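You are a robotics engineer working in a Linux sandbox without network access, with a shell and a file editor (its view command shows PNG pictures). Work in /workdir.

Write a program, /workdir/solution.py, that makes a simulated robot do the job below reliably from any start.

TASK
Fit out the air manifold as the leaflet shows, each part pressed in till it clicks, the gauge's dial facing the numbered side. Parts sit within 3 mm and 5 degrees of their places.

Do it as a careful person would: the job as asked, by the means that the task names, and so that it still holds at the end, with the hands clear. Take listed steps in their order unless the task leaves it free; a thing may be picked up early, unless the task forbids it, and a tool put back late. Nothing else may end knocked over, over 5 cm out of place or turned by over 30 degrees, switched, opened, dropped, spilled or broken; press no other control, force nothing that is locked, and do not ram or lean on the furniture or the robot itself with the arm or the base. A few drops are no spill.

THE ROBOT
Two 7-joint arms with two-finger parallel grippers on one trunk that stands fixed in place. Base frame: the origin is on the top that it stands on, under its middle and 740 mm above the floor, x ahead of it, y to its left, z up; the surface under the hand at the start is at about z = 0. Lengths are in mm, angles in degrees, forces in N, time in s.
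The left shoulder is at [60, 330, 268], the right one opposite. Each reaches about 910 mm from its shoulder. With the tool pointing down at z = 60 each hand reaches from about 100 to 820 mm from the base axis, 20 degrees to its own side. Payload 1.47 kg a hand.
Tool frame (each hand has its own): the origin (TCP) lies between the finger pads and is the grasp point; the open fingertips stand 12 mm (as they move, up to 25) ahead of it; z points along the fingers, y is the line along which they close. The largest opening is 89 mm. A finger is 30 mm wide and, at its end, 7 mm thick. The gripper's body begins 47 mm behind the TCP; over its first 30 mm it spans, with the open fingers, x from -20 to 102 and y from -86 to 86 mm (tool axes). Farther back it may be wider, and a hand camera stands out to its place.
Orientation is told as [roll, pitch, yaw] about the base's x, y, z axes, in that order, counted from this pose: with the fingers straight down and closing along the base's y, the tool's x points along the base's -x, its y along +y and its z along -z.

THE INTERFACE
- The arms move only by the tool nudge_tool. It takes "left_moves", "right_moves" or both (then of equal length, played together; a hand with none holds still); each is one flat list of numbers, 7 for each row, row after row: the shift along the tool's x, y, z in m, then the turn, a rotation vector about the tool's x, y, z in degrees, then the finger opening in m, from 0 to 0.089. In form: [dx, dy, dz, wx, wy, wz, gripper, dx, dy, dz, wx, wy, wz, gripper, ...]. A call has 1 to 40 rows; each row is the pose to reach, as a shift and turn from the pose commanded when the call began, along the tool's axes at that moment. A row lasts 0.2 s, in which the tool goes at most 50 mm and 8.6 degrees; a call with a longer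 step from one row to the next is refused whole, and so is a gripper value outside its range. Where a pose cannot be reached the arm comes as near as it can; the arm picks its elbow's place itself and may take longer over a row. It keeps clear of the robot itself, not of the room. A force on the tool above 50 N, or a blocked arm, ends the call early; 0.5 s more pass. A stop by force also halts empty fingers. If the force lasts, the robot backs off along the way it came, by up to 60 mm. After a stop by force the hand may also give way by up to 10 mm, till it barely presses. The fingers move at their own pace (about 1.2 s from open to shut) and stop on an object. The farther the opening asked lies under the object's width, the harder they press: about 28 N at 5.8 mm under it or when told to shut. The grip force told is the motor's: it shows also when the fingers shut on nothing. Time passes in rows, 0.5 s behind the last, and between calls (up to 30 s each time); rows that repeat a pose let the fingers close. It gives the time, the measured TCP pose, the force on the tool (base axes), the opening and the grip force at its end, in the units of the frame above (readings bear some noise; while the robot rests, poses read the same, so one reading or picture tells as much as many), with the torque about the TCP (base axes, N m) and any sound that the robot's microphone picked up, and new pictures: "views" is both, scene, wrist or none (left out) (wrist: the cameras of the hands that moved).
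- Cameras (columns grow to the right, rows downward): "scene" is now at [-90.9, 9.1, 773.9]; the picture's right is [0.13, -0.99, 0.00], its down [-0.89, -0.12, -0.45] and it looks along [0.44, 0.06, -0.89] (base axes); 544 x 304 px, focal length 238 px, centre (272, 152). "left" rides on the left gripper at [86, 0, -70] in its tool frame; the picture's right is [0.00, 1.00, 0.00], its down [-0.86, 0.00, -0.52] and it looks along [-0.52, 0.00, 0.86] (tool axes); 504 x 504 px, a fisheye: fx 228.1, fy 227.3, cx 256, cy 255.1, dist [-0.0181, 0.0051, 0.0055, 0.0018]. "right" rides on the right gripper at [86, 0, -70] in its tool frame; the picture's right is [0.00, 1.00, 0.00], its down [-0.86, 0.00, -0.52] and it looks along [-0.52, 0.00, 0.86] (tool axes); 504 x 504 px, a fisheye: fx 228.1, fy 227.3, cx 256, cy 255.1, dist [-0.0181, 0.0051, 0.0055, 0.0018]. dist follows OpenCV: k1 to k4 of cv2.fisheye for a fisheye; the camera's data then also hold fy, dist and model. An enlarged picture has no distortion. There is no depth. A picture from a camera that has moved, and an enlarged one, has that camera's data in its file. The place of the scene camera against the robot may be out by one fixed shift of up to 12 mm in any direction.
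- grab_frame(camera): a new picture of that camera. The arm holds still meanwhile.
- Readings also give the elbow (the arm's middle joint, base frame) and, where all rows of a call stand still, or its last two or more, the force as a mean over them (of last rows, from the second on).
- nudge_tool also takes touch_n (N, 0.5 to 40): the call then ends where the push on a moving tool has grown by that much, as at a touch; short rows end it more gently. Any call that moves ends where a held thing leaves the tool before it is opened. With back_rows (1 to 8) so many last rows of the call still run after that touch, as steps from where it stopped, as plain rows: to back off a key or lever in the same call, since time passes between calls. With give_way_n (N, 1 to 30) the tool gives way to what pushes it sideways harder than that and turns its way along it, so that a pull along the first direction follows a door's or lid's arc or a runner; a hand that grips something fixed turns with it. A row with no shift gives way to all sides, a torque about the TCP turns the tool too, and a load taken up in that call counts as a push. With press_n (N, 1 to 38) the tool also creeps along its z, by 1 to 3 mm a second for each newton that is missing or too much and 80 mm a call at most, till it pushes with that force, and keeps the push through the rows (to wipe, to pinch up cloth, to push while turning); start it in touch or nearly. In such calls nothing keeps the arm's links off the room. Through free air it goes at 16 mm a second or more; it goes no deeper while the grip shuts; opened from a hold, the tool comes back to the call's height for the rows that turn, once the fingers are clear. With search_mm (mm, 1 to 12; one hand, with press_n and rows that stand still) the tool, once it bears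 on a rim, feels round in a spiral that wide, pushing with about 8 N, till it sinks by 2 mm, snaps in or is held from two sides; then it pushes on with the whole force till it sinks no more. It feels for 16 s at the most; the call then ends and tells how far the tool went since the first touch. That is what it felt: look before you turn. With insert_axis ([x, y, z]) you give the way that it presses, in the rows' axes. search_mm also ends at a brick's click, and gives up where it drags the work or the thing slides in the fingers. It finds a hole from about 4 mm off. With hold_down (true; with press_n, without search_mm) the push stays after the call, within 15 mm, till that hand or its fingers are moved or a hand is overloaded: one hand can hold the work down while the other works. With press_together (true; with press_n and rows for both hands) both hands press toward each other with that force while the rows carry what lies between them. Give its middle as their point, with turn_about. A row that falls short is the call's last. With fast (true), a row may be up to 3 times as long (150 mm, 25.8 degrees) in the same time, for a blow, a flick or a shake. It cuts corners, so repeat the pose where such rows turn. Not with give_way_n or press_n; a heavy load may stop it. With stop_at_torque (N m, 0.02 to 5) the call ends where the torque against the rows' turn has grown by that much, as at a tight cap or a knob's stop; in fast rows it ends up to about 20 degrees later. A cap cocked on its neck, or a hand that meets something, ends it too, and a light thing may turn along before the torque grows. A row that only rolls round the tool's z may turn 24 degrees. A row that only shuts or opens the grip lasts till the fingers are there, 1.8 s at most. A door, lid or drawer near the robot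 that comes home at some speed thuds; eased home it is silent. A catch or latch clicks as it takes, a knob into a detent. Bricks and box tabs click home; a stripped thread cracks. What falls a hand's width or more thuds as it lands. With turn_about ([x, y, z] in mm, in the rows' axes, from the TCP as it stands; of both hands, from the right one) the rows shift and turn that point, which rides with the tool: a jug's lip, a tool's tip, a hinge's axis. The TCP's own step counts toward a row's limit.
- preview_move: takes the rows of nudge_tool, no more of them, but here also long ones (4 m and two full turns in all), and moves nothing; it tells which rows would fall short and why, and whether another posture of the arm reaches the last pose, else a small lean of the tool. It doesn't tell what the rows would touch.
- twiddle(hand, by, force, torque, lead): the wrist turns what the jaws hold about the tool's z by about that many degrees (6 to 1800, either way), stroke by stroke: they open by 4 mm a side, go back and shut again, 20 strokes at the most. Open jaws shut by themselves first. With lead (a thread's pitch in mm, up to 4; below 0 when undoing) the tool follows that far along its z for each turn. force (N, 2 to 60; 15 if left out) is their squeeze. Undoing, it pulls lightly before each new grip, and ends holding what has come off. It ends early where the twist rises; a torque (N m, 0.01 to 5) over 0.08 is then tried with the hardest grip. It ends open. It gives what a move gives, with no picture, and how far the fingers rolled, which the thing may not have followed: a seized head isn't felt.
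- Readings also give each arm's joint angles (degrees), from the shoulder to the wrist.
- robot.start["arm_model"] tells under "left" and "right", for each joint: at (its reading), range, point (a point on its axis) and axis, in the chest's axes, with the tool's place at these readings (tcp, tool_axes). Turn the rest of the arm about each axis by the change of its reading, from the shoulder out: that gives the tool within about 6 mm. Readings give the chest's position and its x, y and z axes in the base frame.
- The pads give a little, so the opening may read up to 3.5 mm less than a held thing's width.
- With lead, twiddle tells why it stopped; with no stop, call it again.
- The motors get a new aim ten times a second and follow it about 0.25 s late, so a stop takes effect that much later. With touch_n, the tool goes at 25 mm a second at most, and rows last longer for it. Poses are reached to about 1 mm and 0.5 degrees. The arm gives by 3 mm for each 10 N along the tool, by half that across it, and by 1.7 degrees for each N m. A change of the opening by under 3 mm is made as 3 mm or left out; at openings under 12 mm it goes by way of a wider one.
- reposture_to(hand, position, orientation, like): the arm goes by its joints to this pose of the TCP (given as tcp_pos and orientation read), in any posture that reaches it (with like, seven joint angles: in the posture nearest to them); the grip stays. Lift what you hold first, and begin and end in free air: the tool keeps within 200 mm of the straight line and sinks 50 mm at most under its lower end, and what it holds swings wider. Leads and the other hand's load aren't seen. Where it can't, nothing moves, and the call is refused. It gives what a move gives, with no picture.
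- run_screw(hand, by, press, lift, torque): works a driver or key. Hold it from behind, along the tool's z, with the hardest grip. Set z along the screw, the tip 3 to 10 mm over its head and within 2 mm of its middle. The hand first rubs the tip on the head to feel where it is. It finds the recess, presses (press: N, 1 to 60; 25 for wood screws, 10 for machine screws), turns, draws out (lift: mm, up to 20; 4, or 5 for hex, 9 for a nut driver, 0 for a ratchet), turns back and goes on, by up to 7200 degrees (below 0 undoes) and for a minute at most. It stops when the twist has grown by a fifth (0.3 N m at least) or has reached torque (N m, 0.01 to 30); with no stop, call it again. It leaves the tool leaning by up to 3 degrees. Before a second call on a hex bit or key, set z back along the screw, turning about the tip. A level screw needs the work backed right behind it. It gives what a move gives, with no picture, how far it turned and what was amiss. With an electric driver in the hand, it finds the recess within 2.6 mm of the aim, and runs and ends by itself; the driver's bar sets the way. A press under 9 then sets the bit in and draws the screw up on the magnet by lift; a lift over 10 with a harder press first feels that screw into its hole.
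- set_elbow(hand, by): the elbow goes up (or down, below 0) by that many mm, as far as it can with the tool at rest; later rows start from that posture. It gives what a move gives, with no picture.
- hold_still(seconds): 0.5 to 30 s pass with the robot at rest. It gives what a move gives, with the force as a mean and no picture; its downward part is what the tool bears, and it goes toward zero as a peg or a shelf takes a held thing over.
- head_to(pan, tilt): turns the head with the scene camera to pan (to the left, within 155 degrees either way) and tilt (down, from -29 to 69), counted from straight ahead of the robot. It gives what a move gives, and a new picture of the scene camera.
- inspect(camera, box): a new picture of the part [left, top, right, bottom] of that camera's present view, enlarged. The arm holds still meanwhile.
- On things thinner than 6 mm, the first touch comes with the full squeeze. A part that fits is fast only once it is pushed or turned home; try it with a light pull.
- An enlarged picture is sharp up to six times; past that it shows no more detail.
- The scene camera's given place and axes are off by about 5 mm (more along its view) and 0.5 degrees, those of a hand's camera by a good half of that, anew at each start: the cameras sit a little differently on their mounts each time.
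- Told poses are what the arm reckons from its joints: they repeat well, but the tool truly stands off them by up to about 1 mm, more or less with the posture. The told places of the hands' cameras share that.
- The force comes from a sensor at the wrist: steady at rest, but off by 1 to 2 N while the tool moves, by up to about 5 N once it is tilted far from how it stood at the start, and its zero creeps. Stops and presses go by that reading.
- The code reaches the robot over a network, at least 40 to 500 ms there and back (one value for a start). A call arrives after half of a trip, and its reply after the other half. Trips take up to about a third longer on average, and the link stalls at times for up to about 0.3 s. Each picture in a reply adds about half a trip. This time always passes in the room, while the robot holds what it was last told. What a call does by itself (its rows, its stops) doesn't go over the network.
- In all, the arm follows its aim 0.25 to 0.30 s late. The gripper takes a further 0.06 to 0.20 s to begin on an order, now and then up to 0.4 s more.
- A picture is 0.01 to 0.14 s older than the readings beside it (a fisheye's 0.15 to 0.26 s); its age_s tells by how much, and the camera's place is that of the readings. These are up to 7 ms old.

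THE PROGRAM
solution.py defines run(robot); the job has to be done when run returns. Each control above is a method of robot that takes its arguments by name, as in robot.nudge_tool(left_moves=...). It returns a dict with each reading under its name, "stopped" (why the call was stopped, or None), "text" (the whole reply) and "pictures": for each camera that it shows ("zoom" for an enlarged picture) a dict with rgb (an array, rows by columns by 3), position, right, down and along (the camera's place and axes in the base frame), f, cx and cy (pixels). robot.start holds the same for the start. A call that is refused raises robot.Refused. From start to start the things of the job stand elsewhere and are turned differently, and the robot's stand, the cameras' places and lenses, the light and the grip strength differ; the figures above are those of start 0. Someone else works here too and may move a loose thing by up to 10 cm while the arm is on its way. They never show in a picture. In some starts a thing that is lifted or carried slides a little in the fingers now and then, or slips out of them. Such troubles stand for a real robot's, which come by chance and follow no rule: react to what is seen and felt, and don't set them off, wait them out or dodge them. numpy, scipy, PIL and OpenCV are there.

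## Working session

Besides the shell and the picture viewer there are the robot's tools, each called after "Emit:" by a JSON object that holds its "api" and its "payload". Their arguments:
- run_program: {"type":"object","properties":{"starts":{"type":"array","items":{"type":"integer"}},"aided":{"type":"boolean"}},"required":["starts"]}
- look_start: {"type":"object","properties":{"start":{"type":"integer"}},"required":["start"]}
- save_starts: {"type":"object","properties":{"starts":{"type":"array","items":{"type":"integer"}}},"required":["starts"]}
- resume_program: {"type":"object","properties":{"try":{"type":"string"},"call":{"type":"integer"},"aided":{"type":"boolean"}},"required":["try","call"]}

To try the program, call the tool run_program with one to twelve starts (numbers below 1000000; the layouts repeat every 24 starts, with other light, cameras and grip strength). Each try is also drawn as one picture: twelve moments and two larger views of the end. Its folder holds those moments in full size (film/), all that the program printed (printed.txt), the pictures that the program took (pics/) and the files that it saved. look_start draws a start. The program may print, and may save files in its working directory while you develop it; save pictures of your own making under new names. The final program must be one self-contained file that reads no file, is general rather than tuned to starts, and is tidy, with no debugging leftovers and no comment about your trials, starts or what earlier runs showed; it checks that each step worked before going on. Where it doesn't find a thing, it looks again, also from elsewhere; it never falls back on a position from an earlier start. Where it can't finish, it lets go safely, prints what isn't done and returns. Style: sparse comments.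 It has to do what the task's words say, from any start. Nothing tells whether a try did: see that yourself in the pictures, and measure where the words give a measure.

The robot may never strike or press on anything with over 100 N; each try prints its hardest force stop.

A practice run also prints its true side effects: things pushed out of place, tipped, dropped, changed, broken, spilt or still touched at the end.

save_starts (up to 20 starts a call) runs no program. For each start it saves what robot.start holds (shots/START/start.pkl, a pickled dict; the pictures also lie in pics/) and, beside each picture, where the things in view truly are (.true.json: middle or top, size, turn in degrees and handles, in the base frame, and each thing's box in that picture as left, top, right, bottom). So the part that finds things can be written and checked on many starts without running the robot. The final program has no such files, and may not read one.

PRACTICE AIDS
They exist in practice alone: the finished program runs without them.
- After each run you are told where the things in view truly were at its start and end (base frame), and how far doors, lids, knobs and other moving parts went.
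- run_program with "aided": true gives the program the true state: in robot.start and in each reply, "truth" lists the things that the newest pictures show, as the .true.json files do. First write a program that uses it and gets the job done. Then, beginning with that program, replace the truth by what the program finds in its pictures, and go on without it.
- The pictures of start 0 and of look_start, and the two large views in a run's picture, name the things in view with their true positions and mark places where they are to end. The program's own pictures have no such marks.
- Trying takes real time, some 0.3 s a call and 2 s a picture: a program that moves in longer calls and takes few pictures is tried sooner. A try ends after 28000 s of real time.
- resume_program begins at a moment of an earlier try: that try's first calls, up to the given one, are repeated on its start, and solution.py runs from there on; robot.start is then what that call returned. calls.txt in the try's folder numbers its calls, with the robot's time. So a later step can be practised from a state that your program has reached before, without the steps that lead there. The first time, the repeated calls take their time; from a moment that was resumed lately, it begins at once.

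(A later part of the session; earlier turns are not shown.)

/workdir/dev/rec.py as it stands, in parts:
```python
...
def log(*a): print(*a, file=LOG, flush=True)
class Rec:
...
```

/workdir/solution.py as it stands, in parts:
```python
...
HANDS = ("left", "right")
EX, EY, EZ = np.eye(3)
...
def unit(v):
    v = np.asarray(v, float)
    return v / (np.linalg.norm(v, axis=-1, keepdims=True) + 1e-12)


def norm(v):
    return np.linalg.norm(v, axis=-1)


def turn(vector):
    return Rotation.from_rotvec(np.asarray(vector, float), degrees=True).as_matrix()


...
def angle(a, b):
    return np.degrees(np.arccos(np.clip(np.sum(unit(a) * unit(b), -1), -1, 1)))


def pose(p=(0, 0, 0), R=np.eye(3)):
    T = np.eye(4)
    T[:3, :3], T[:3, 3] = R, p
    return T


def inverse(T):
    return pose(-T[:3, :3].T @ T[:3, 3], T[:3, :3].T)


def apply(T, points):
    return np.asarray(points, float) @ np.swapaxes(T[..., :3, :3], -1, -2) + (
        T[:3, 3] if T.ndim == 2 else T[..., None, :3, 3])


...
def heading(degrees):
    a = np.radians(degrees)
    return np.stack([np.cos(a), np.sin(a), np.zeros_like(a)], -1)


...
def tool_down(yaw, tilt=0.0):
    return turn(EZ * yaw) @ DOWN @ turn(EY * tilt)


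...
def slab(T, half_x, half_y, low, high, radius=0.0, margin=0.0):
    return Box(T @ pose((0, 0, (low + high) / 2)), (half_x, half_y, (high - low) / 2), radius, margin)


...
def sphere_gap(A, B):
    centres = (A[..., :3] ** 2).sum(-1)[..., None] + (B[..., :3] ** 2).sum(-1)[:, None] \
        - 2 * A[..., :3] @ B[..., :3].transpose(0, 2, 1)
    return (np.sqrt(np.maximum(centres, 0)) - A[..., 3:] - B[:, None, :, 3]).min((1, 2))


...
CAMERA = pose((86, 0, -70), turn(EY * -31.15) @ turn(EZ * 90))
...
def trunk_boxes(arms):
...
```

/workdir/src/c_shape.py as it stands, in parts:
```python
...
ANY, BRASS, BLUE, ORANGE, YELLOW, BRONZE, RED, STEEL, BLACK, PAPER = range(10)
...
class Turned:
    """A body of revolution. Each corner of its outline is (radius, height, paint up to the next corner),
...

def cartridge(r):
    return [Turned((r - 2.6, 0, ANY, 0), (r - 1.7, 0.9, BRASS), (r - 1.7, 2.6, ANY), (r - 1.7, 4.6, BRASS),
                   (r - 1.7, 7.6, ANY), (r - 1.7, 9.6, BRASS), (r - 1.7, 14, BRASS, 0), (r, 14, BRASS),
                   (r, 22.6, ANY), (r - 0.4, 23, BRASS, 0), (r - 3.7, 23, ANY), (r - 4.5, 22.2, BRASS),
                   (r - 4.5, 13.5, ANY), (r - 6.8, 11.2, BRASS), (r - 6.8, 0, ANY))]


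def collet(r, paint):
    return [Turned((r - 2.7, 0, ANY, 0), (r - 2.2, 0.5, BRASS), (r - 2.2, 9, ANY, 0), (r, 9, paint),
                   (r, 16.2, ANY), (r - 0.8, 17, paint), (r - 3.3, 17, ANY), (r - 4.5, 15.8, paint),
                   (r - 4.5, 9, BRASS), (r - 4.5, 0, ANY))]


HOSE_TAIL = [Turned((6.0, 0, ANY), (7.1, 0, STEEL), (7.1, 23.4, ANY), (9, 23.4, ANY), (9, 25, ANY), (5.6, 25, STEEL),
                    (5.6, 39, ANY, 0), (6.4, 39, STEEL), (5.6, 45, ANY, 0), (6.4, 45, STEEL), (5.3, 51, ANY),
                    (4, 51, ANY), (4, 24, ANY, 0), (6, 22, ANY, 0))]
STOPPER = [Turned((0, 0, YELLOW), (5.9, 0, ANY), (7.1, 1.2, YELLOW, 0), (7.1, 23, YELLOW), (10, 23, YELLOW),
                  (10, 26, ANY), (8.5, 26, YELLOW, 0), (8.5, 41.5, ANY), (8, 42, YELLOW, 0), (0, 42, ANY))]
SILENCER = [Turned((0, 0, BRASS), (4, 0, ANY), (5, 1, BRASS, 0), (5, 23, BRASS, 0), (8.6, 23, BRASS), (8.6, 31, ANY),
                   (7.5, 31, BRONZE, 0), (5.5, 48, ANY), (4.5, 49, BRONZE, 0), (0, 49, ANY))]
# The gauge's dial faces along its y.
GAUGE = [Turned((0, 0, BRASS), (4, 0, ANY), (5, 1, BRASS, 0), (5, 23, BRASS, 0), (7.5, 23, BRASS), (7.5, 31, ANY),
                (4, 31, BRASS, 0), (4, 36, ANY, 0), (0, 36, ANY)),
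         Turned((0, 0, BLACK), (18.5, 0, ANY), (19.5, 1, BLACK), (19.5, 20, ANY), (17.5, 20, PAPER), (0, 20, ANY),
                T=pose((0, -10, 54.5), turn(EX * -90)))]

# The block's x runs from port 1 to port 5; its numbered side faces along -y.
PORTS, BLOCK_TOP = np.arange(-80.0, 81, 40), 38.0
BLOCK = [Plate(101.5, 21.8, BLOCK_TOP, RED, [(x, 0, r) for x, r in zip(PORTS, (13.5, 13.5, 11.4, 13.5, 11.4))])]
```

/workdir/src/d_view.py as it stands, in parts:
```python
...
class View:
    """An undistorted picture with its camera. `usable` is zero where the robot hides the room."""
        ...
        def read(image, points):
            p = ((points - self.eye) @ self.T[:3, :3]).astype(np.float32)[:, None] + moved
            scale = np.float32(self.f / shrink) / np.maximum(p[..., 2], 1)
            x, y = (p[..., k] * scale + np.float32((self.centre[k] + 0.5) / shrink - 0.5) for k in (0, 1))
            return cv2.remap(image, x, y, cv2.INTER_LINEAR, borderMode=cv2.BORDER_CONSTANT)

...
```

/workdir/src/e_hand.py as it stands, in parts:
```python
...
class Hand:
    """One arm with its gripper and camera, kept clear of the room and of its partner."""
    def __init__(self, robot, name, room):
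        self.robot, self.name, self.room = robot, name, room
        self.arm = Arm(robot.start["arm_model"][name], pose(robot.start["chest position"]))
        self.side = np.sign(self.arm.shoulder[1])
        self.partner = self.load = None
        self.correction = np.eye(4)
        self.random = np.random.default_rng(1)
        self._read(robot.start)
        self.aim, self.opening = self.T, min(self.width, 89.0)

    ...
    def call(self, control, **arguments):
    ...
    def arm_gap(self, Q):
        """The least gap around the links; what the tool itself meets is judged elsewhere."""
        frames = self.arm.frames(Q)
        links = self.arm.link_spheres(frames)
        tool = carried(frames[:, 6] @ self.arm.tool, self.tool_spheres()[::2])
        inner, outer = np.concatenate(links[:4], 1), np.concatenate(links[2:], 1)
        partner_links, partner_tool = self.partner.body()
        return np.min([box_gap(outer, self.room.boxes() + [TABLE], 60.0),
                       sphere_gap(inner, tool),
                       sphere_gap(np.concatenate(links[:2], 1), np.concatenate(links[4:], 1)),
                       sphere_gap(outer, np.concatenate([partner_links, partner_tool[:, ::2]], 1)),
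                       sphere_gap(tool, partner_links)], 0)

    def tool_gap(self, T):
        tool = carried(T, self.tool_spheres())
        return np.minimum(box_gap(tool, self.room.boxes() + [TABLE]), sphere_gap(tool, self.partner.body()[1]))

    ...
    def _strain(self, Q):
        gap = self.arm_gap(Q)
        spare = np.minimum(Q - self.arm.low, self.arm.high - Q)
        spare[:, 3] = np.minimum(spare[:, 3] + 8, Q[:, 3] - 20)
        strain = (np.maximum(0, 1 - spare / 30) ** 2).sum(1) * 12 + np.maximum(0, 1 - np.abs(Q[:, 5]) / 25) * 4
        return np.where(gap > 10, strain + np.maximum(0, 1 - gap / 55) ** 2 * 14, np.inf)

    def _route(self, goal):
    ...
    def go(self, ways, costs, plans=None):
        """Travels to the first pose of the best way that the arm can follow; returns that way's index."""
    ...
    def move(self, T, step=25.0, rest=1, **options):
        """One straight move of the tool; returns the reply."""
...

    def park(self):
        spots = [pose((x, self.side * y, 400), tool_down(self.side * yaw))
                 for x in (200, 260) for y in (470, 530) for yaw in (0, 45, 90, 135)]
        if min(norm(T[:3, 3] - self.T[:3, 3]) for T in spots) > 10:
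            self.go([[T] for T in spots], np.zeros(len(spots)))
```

View /tmp/a.png

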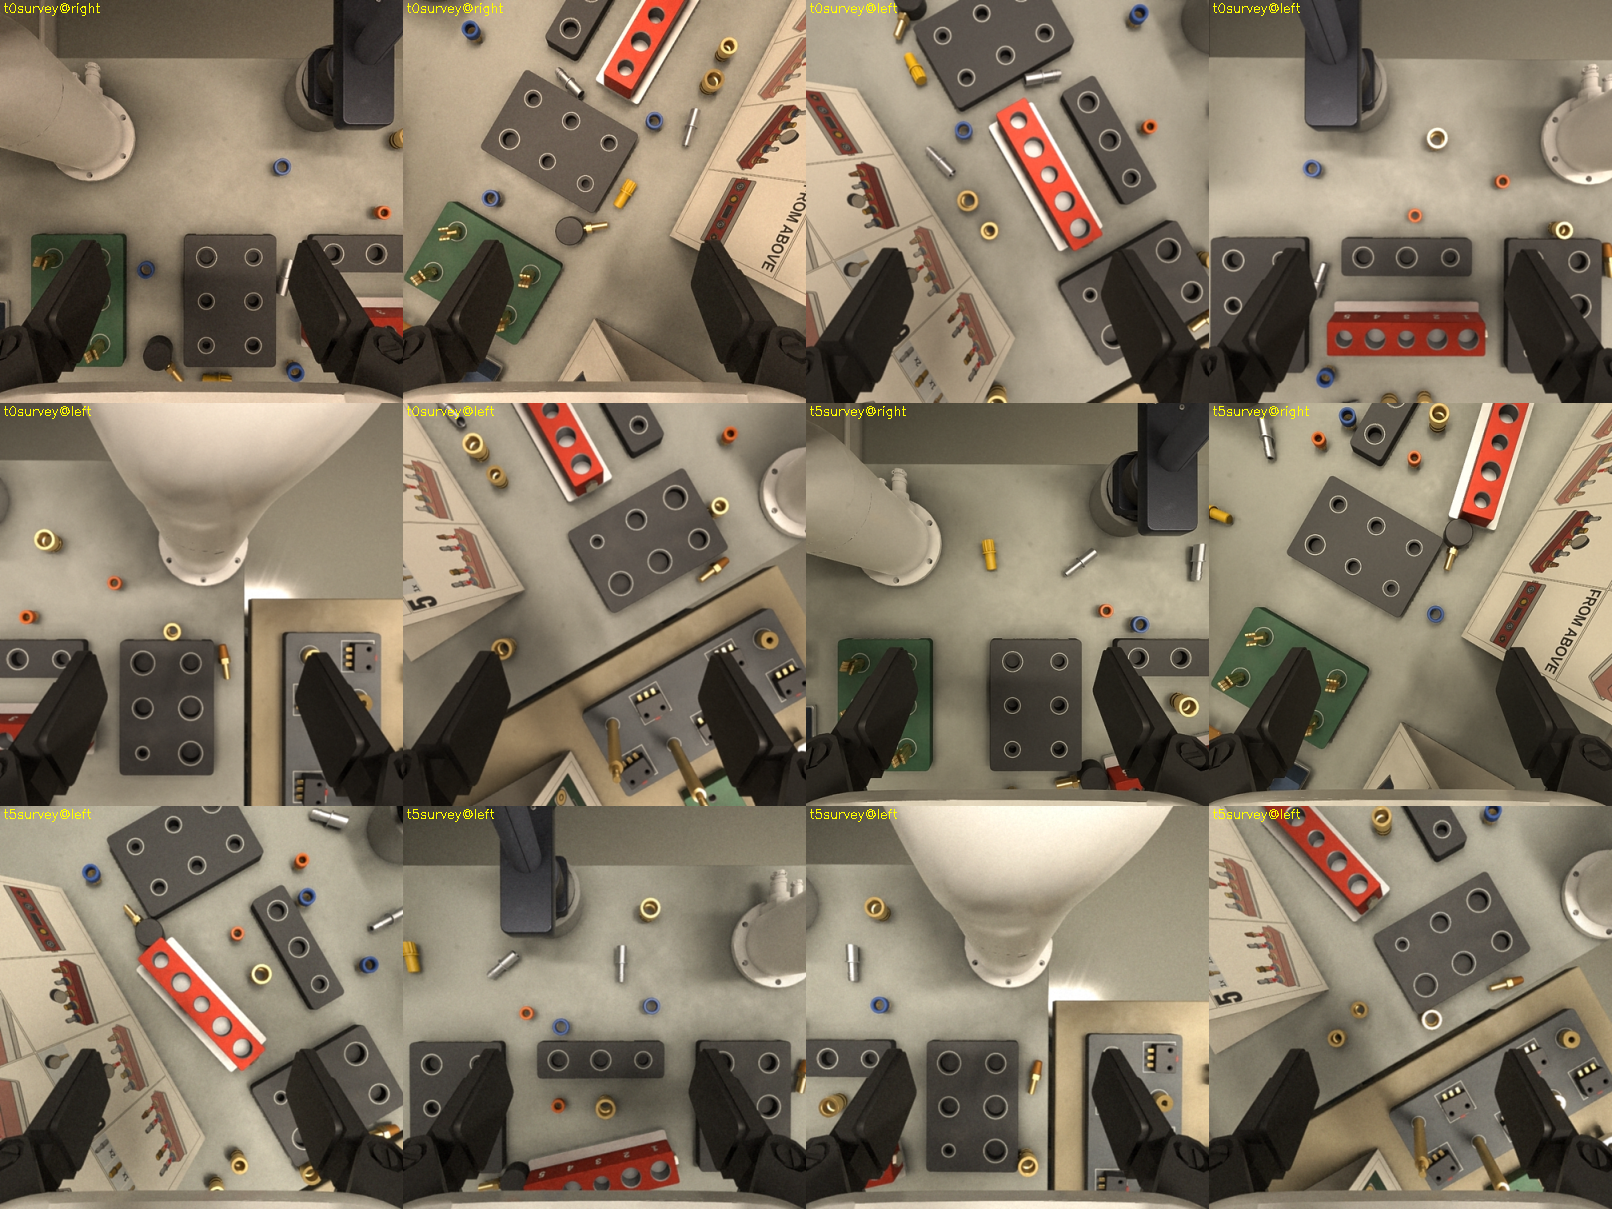

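```bash
cd /workdir && python3 - <<'E'
import re
s=open('src/c_shape.py').read()
a=s.index('def cartridge(r):'); b=s.index("# The block's x runs")
s=s[:a]+'''def cartridge(r):
    return [Turned((r - 2.5, 0, ANY, 0), (r - 1.65, 0.7, BRASS), (r - 1.65, 2.8, ANY), (r - 1.65, 4.5, BRASS),
                   (r - 1.65, 8.2, ANY), (r - 1.65, 10.1, BRASS), (r - 1.65, 13.7, BRASS, 0), (r, 13.7, BRASS),
                   (r, 22.6, ANY), (r - 0.4, 23, BRASS, 0), (r - 3.75, 23, ANY), (r - 4.55, 21.9, BRASS),
                   (r - 4.55, 13, ANY), (r - 6.65, 11.6, BRASS), (r - 6.65, 0, ANY))]


def collet(r, paint):
    return [Turned((r - 2.7, 0, ANY, 0), (r - 2.2, 0.5, BRASS), (r - 2.2, 9.1, ANY, 0), (r, 9.1, paint),
                   (r, 16.2, ANY), (r - 0.8, 17, paint), (r - 3.3, 17, ANY), (r - 4.45, 15.8, paint),
                   (r - 4.45, 8.8, BRASS), (r - 4.45, 0, ANY))]


def lying(tilt, height, middle, roll=0):
    return pose((0, 0, height), turn(EY * tilt) @ turn(EZ * roll)) @ pose((0, 0, -middle))


class Kind:
    """One sort of part. Its origin is the foot of its stem, and its z points to its head.

    `solids` are (radius, from, to) for the stem and the head. Taken from the head's end, the fingertips reach
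    down to `hold` and close to `width`. `rests` are the ways it lies on a table, the usual one first.
    `seat` is the height of its foot when fitted, and `mouth` that of the hole it goes into."""

    def __init__(self, name, bodies, paint, solids, hold, width, rests, seat, mouth):
        self.name, self.bodies, self.paint, self.solids = name, bodies, paint, solids
        self.hold, self.width, self.rests, self.seat, self.mouth = hold, width, rests, seat, mouth
        self.length = solids[-1][2]
        self.middle = EZ * self.length / 2


def ring(name, bodies, paint, r, stem, neck, length, seat, mouth):
    rests = [pose(), lying(180, length / 2, length / 2), lying(83, r - 0.4, length / 2)]
    return Kind(name, bodies, paint, [(stem, 0, neck), (r, neck, length)], neck + 0.5, 2 * r, rests, seat, mouth)


def plug(name, bodies, paint, solids, hold, width, *rests):
    return Kind(name, bodies, paint, solids, hold, width, [*rests, pose((0, 0, 4.5))], 32, 55)


LARGE = ring("large cartridge", cartridge(14.05), BRASS, 14.05, 12.4, 13.7, 23, 24, 38)
SMALL = ring("small cartridge", cartridge(11.8), BRASS, 11.8, 10.15, 13.7, 23, 24, 38)
BLUE_COLLET = ring("blue collet", collet(11.75, BLUE), BLUE, 11.75, 9.5, 9.1, 17, 38, 47)
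ORANGE_COLLET = ring("orange collet", collet(9.57, ORANGE), ORANGE, 9.57, 7.3, 9.1, 17, 38, 47)
HOSE_TAIL = plug("hose tail", [
    Turned((6, 0, ANY), (7, 0, STEEL), (7, 23.4, ANY), (9, 23.4, ANY), (9, 25, ANY), (5.6, 25, STEEL),
           (5.6, 39, ANY, 0), (6.4, 39, STEEL), (5.6, 45, ANY, 0), (6.4, 45, STEEL), (5.3, 51, ANY),
           (3.85, 51, ANY), (3.85, 24, ANY, 0), (6, 22, ANY, 0))],
    STEEL, [(7, 0, 23), (9, 23, 25), (6.4, 25, 51)], 29, 12.5, lying(96, 9, 25.5))
STOPPER = plug("stopper", [
    Turned((0, 0, YELLOW), (5.9, 0, ANY), (7.05, 1.2, YELLOW, 0), (7.05, 23, YELLOW), (9.9, 23, YELLOW),
           (9.9, 26, ANY), (8.4, 26, YELLOW, 0), (8.4, 41.5, ANY), (8, 42, YELLOW, 0), (0, 42, ANY))],
    YELLOW, [(7, 0, 23), (9.9, 23, 26), (8.4, 26, 42)], 29, 16.8, lying(83, 9.6, 21), lying(180, 21, 21))
SILENCER = plug("silencer", [
    Turned((0, 0, BRASS), (4, 0, ANY), (5, 1, BRASS, 0), (5, 23, BRASS, 0), (8.6, 23, BRASS), (8.6, 31, ANY),
           (7.5, 31, BRONZE, 0), (5.5, 48, ANY), (4.5, 49, BRONZE, 0), (0, 49, ANY))],
    BRONZE, [(5, 0, 23), (9, 23, 31), (7.5, 31, 49)], 24, 16.5, lying(90, 8, 24.5))
# The gauge's dial faces along its y.
DIAL = pose((0, -10, 54.5), turn(EX * -90))
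GAUGE = plug("gauge", [
    Turned((0, 0, BRASS), (4, 0, ANY), (5, 1, BRASS, 0), (5, 23, BRASS, 0), (7.5, 23, BRASS), (7.5, 31, ANY),
           (4, 31, BRASS, 0), (4, 36, ANY, 0), (0, 36, ANY)),
    Turned((0, 0, BLACK), (18.5, 0, ANY), (19.6, 1.2, BLACK), (19.6, 20, ANY), (17.5, 20, PAPER), (0, 20, ANY), T=DIAL)],
    BRASS, [(5, 0, 23), (8, 23, 35), (19.6, 35, 74)], 45, 20, lying(90, 10, 37, -90), lying(90, 10, 37, 90))
KINDS = (LARGE, SMALL, BLUE_COLLET, ORANGE_COLLET, HOSE_TAIL, STOPPER, SILENCER, GAUGE)

# The leaflet's steps: a kind of part and the number of its port.
STEPS = [(LARGE, 1), (LARGE, 2), (SMALL, 3), (LARGE, 4), (SMALL, 5),
         (BLUE_COLLET, 1), (BLUE_COLLET, 2), (ORANGE_COLLET, 3), (BLUE_COLLET, 4), (ORANGE_COLLET, 5),
         (HOSE_TAIL, 1), (STOPPER, 2), (HOSE_TAIL, 4), (SILENCER, 5), (GAUGE, 3)]

'''+s[b:]
open('src/c_shape.py','w').write(s)

s=open('src/e_hand.py').read()
s=s.replace('''        strain = (np.maximum(0, 1 - spare / 30) ** 2).sum(1) * 12 + np.maximum(0, 1 - np.abs(Q[:, 5]) / 25) * 4
''','''        strain = (np.maximum(0, 1 - spare / 30) ** 2).sum(1) * 12 + np.maximum(0, 1 - np.abs(Q[:, 5]) / 25) * 4
        strain += np.maximum(0, -55 - Q[:, 1]) / 4 + np.maximum(0, np.abs(Q[:, 2]) - 60) / 15
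''')
s=s.replace("sphere_gap(inner, tool),","sphere_gap(inner, tool) - 8,")
s=s.replace('''        self.correction = np.eye(4)
''','''        self.correction, self.tint = np.eye(4), None
        self.lens = robot.start["pictures"][name]
''')
a=s.index('    def park(self):')
s=s[:a]+'''    def park(self):
        spots = [pose((x, self.side * y, 400), tool_down(self.side * yaw))
                 for x in (200, 260) for y in (330, 400, 470, 530) for yaw in (0, 45, 90, 135)]
        if min(norm(T[:3, 3] - self.T[:3, 3]) for T in spots) > 10:
            self.go([[T] for T in spots], [(530 - abs(T[1, 3])) / 60 for T in spots])

    # Pictures

    def look(self, points):
        """An enlarged picture that takes in the points."""
        p = apply(inverse(self.T @ CAMERA), points)
        pixels = unit(p[:, :2]) * np.radians(angle(p, EZ))[:, None] * self.lens["f"] + (self.lens["cx"], self.lens["cy"])
        size = len(self.lens["rgb"])
        half = np.clip(np.ptp(pixels, axis=0).max() / 2, size / 12, size / 2)
        middle = np.clip((pixels.min(0) + pixels.max(0)) / 2, half, size - half)
        reply = self.call("inspect", camera=self.name, box=[int(round(v)) for v in (*middle - half, *middle + half)])
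        return View(reply["pictures"]["zoom"], self.T @ self.correction @ inverse(self.T), self.tint)

    def look_ahead(self, spread):
        """A picture along the tool's z, `spread` degrees to each side."""
        return self.look(apply(self.T, CAMERA[:3, 3] + EZ + np.tan(np.radians(spread)) * heading(np.arange(0, 360, 90))))
'''
open('src/e_hand.py','w').write(s)
E
cat > dev/survey2.py <<'E'

class Room:
    fixed=[]
    def boxes(s): return list(s.fixed)
def viewpoints(point,dist,Rs):
    return np.array([pose(point-R@(CAMERA[:3,3]+dist*EZ),R) for R in Rs])
def visit(hands,ways,costs,point,prefer=None):
    ways=np.array(ways);costs=np.array(costs,float)
    for h in sorted(hands,key=lambda h:norm(h.arm.shoulder[:2]-point[:2])-(100 if h is prefer else 0)):
        try:
            h.partner.park()
            ok=h.tool_gap(ways[:,0])>15
            if ok.any(): return h,ways[ok][h.go(ways[ok],costs[ok])]
        except Trouble as e: log(h.name,e)
    log('FAILED',point); return None,None
def run(robot):
    rec=Rec(robot); room=Room(); hands=[Hand(rec,n,room) for n in HANDS]
    hands[0].partner,hands[1].partner=hands[1],hands[0]
    trunk=trunk_boxes({h.name:h.arm for h in hands})
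    base=trunk+[slab(pose((600,0,0)),600,1500,0,110),slab(pose((1000,0,0)),470,1500,0,215),slab(pose((1200,0,0)),500,1500,0,2000)]
    def walls(by): return [slab(pose((0,min(-520,by-600)-500,0)),2000,500,0,2000),slab(pose((0,max(520,by+600)+500,0)),2000,500,0,2000)]
    room.fixed=base+walls(0)
    rec.head_to(pan=0,tilt=62)
    t=time.time()
    for h in hands: h.park()
    log('parked',time.time()-t,rec.last['time'],hands[0].q,hands[1].q)
    rec.tag='scene'; rec.grab_frame(camera='scene')
    block=np.array([x for x in robot.start['truth'] if 'block' in x['name']][0]['centre']); by=block[1]
    room.fixed=base+walls(by)
    top=np.array([block[0],by,38.])
    for h in hands:
        side=np.cross(EZ,unit((h.arm.shoulder-top)*(1,1,0)))
        ways=[];costs=[]
        for lean in (0,20,35):
            for yaw in range(0,360,45):
                ways.append([pose(top-200*turn(side*lean)@-EZ,turn(side*lean)@tool_down(yaw+d)) for d in range(0,181,30)]); costs.append(lean/10)
        _,way=visit([h],ways,costs,top)
        if way is None: continue
        for T in way[::3]:
            h.move(T); rec.tag='calib'; h.look(top+115*heading(np.arange(0,360,30.)))
    log('calib',time.time()-t,rec.last['time'])
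    last=None
    for dy in (-280,0,280):
        p=np.array([440,by+dy,0.]); Y=(135,225,150,210,45,-45)
        V=viewpoints(p,480,[turn(EY*-14)@tool_down(y) for y in Y])
        last,way=visit(hands,[[T,T@pose((0,60,0))] for T in V],[0,0,1,1,5,5],p,last)
        if way is None: continue
        for T in way:
            last.move(T); rec.tag='relief'; last.look_ahead(38)
    log('relief',time.time()-t,rec.last['time'])
    for x,dy in ((400,250),(150,250),(150,0),(400,0),(400,-250),(150,-250)):
        p=np.array([x,by+dy,0.]); Rs=[(tool_down(y,tl),abs(tl)/6) for y in range(0,360,30) for tl in (0,15,-15)]
        V=viewpoints(p,360,[R for R,c in Rs])
        last,way=visit(hands,V[:,None],[c for R,c in Rs],p,last)
        if way is None: continue
        rec.tag='survey'; last.look_ahead(29)
    log('survey',time.time()-t,rec.last['time'])
E
cat src/*.py dev/rec.py dev/survey2.py > solution.py && python3 -c "import solution"
```

```text
(no output)
```

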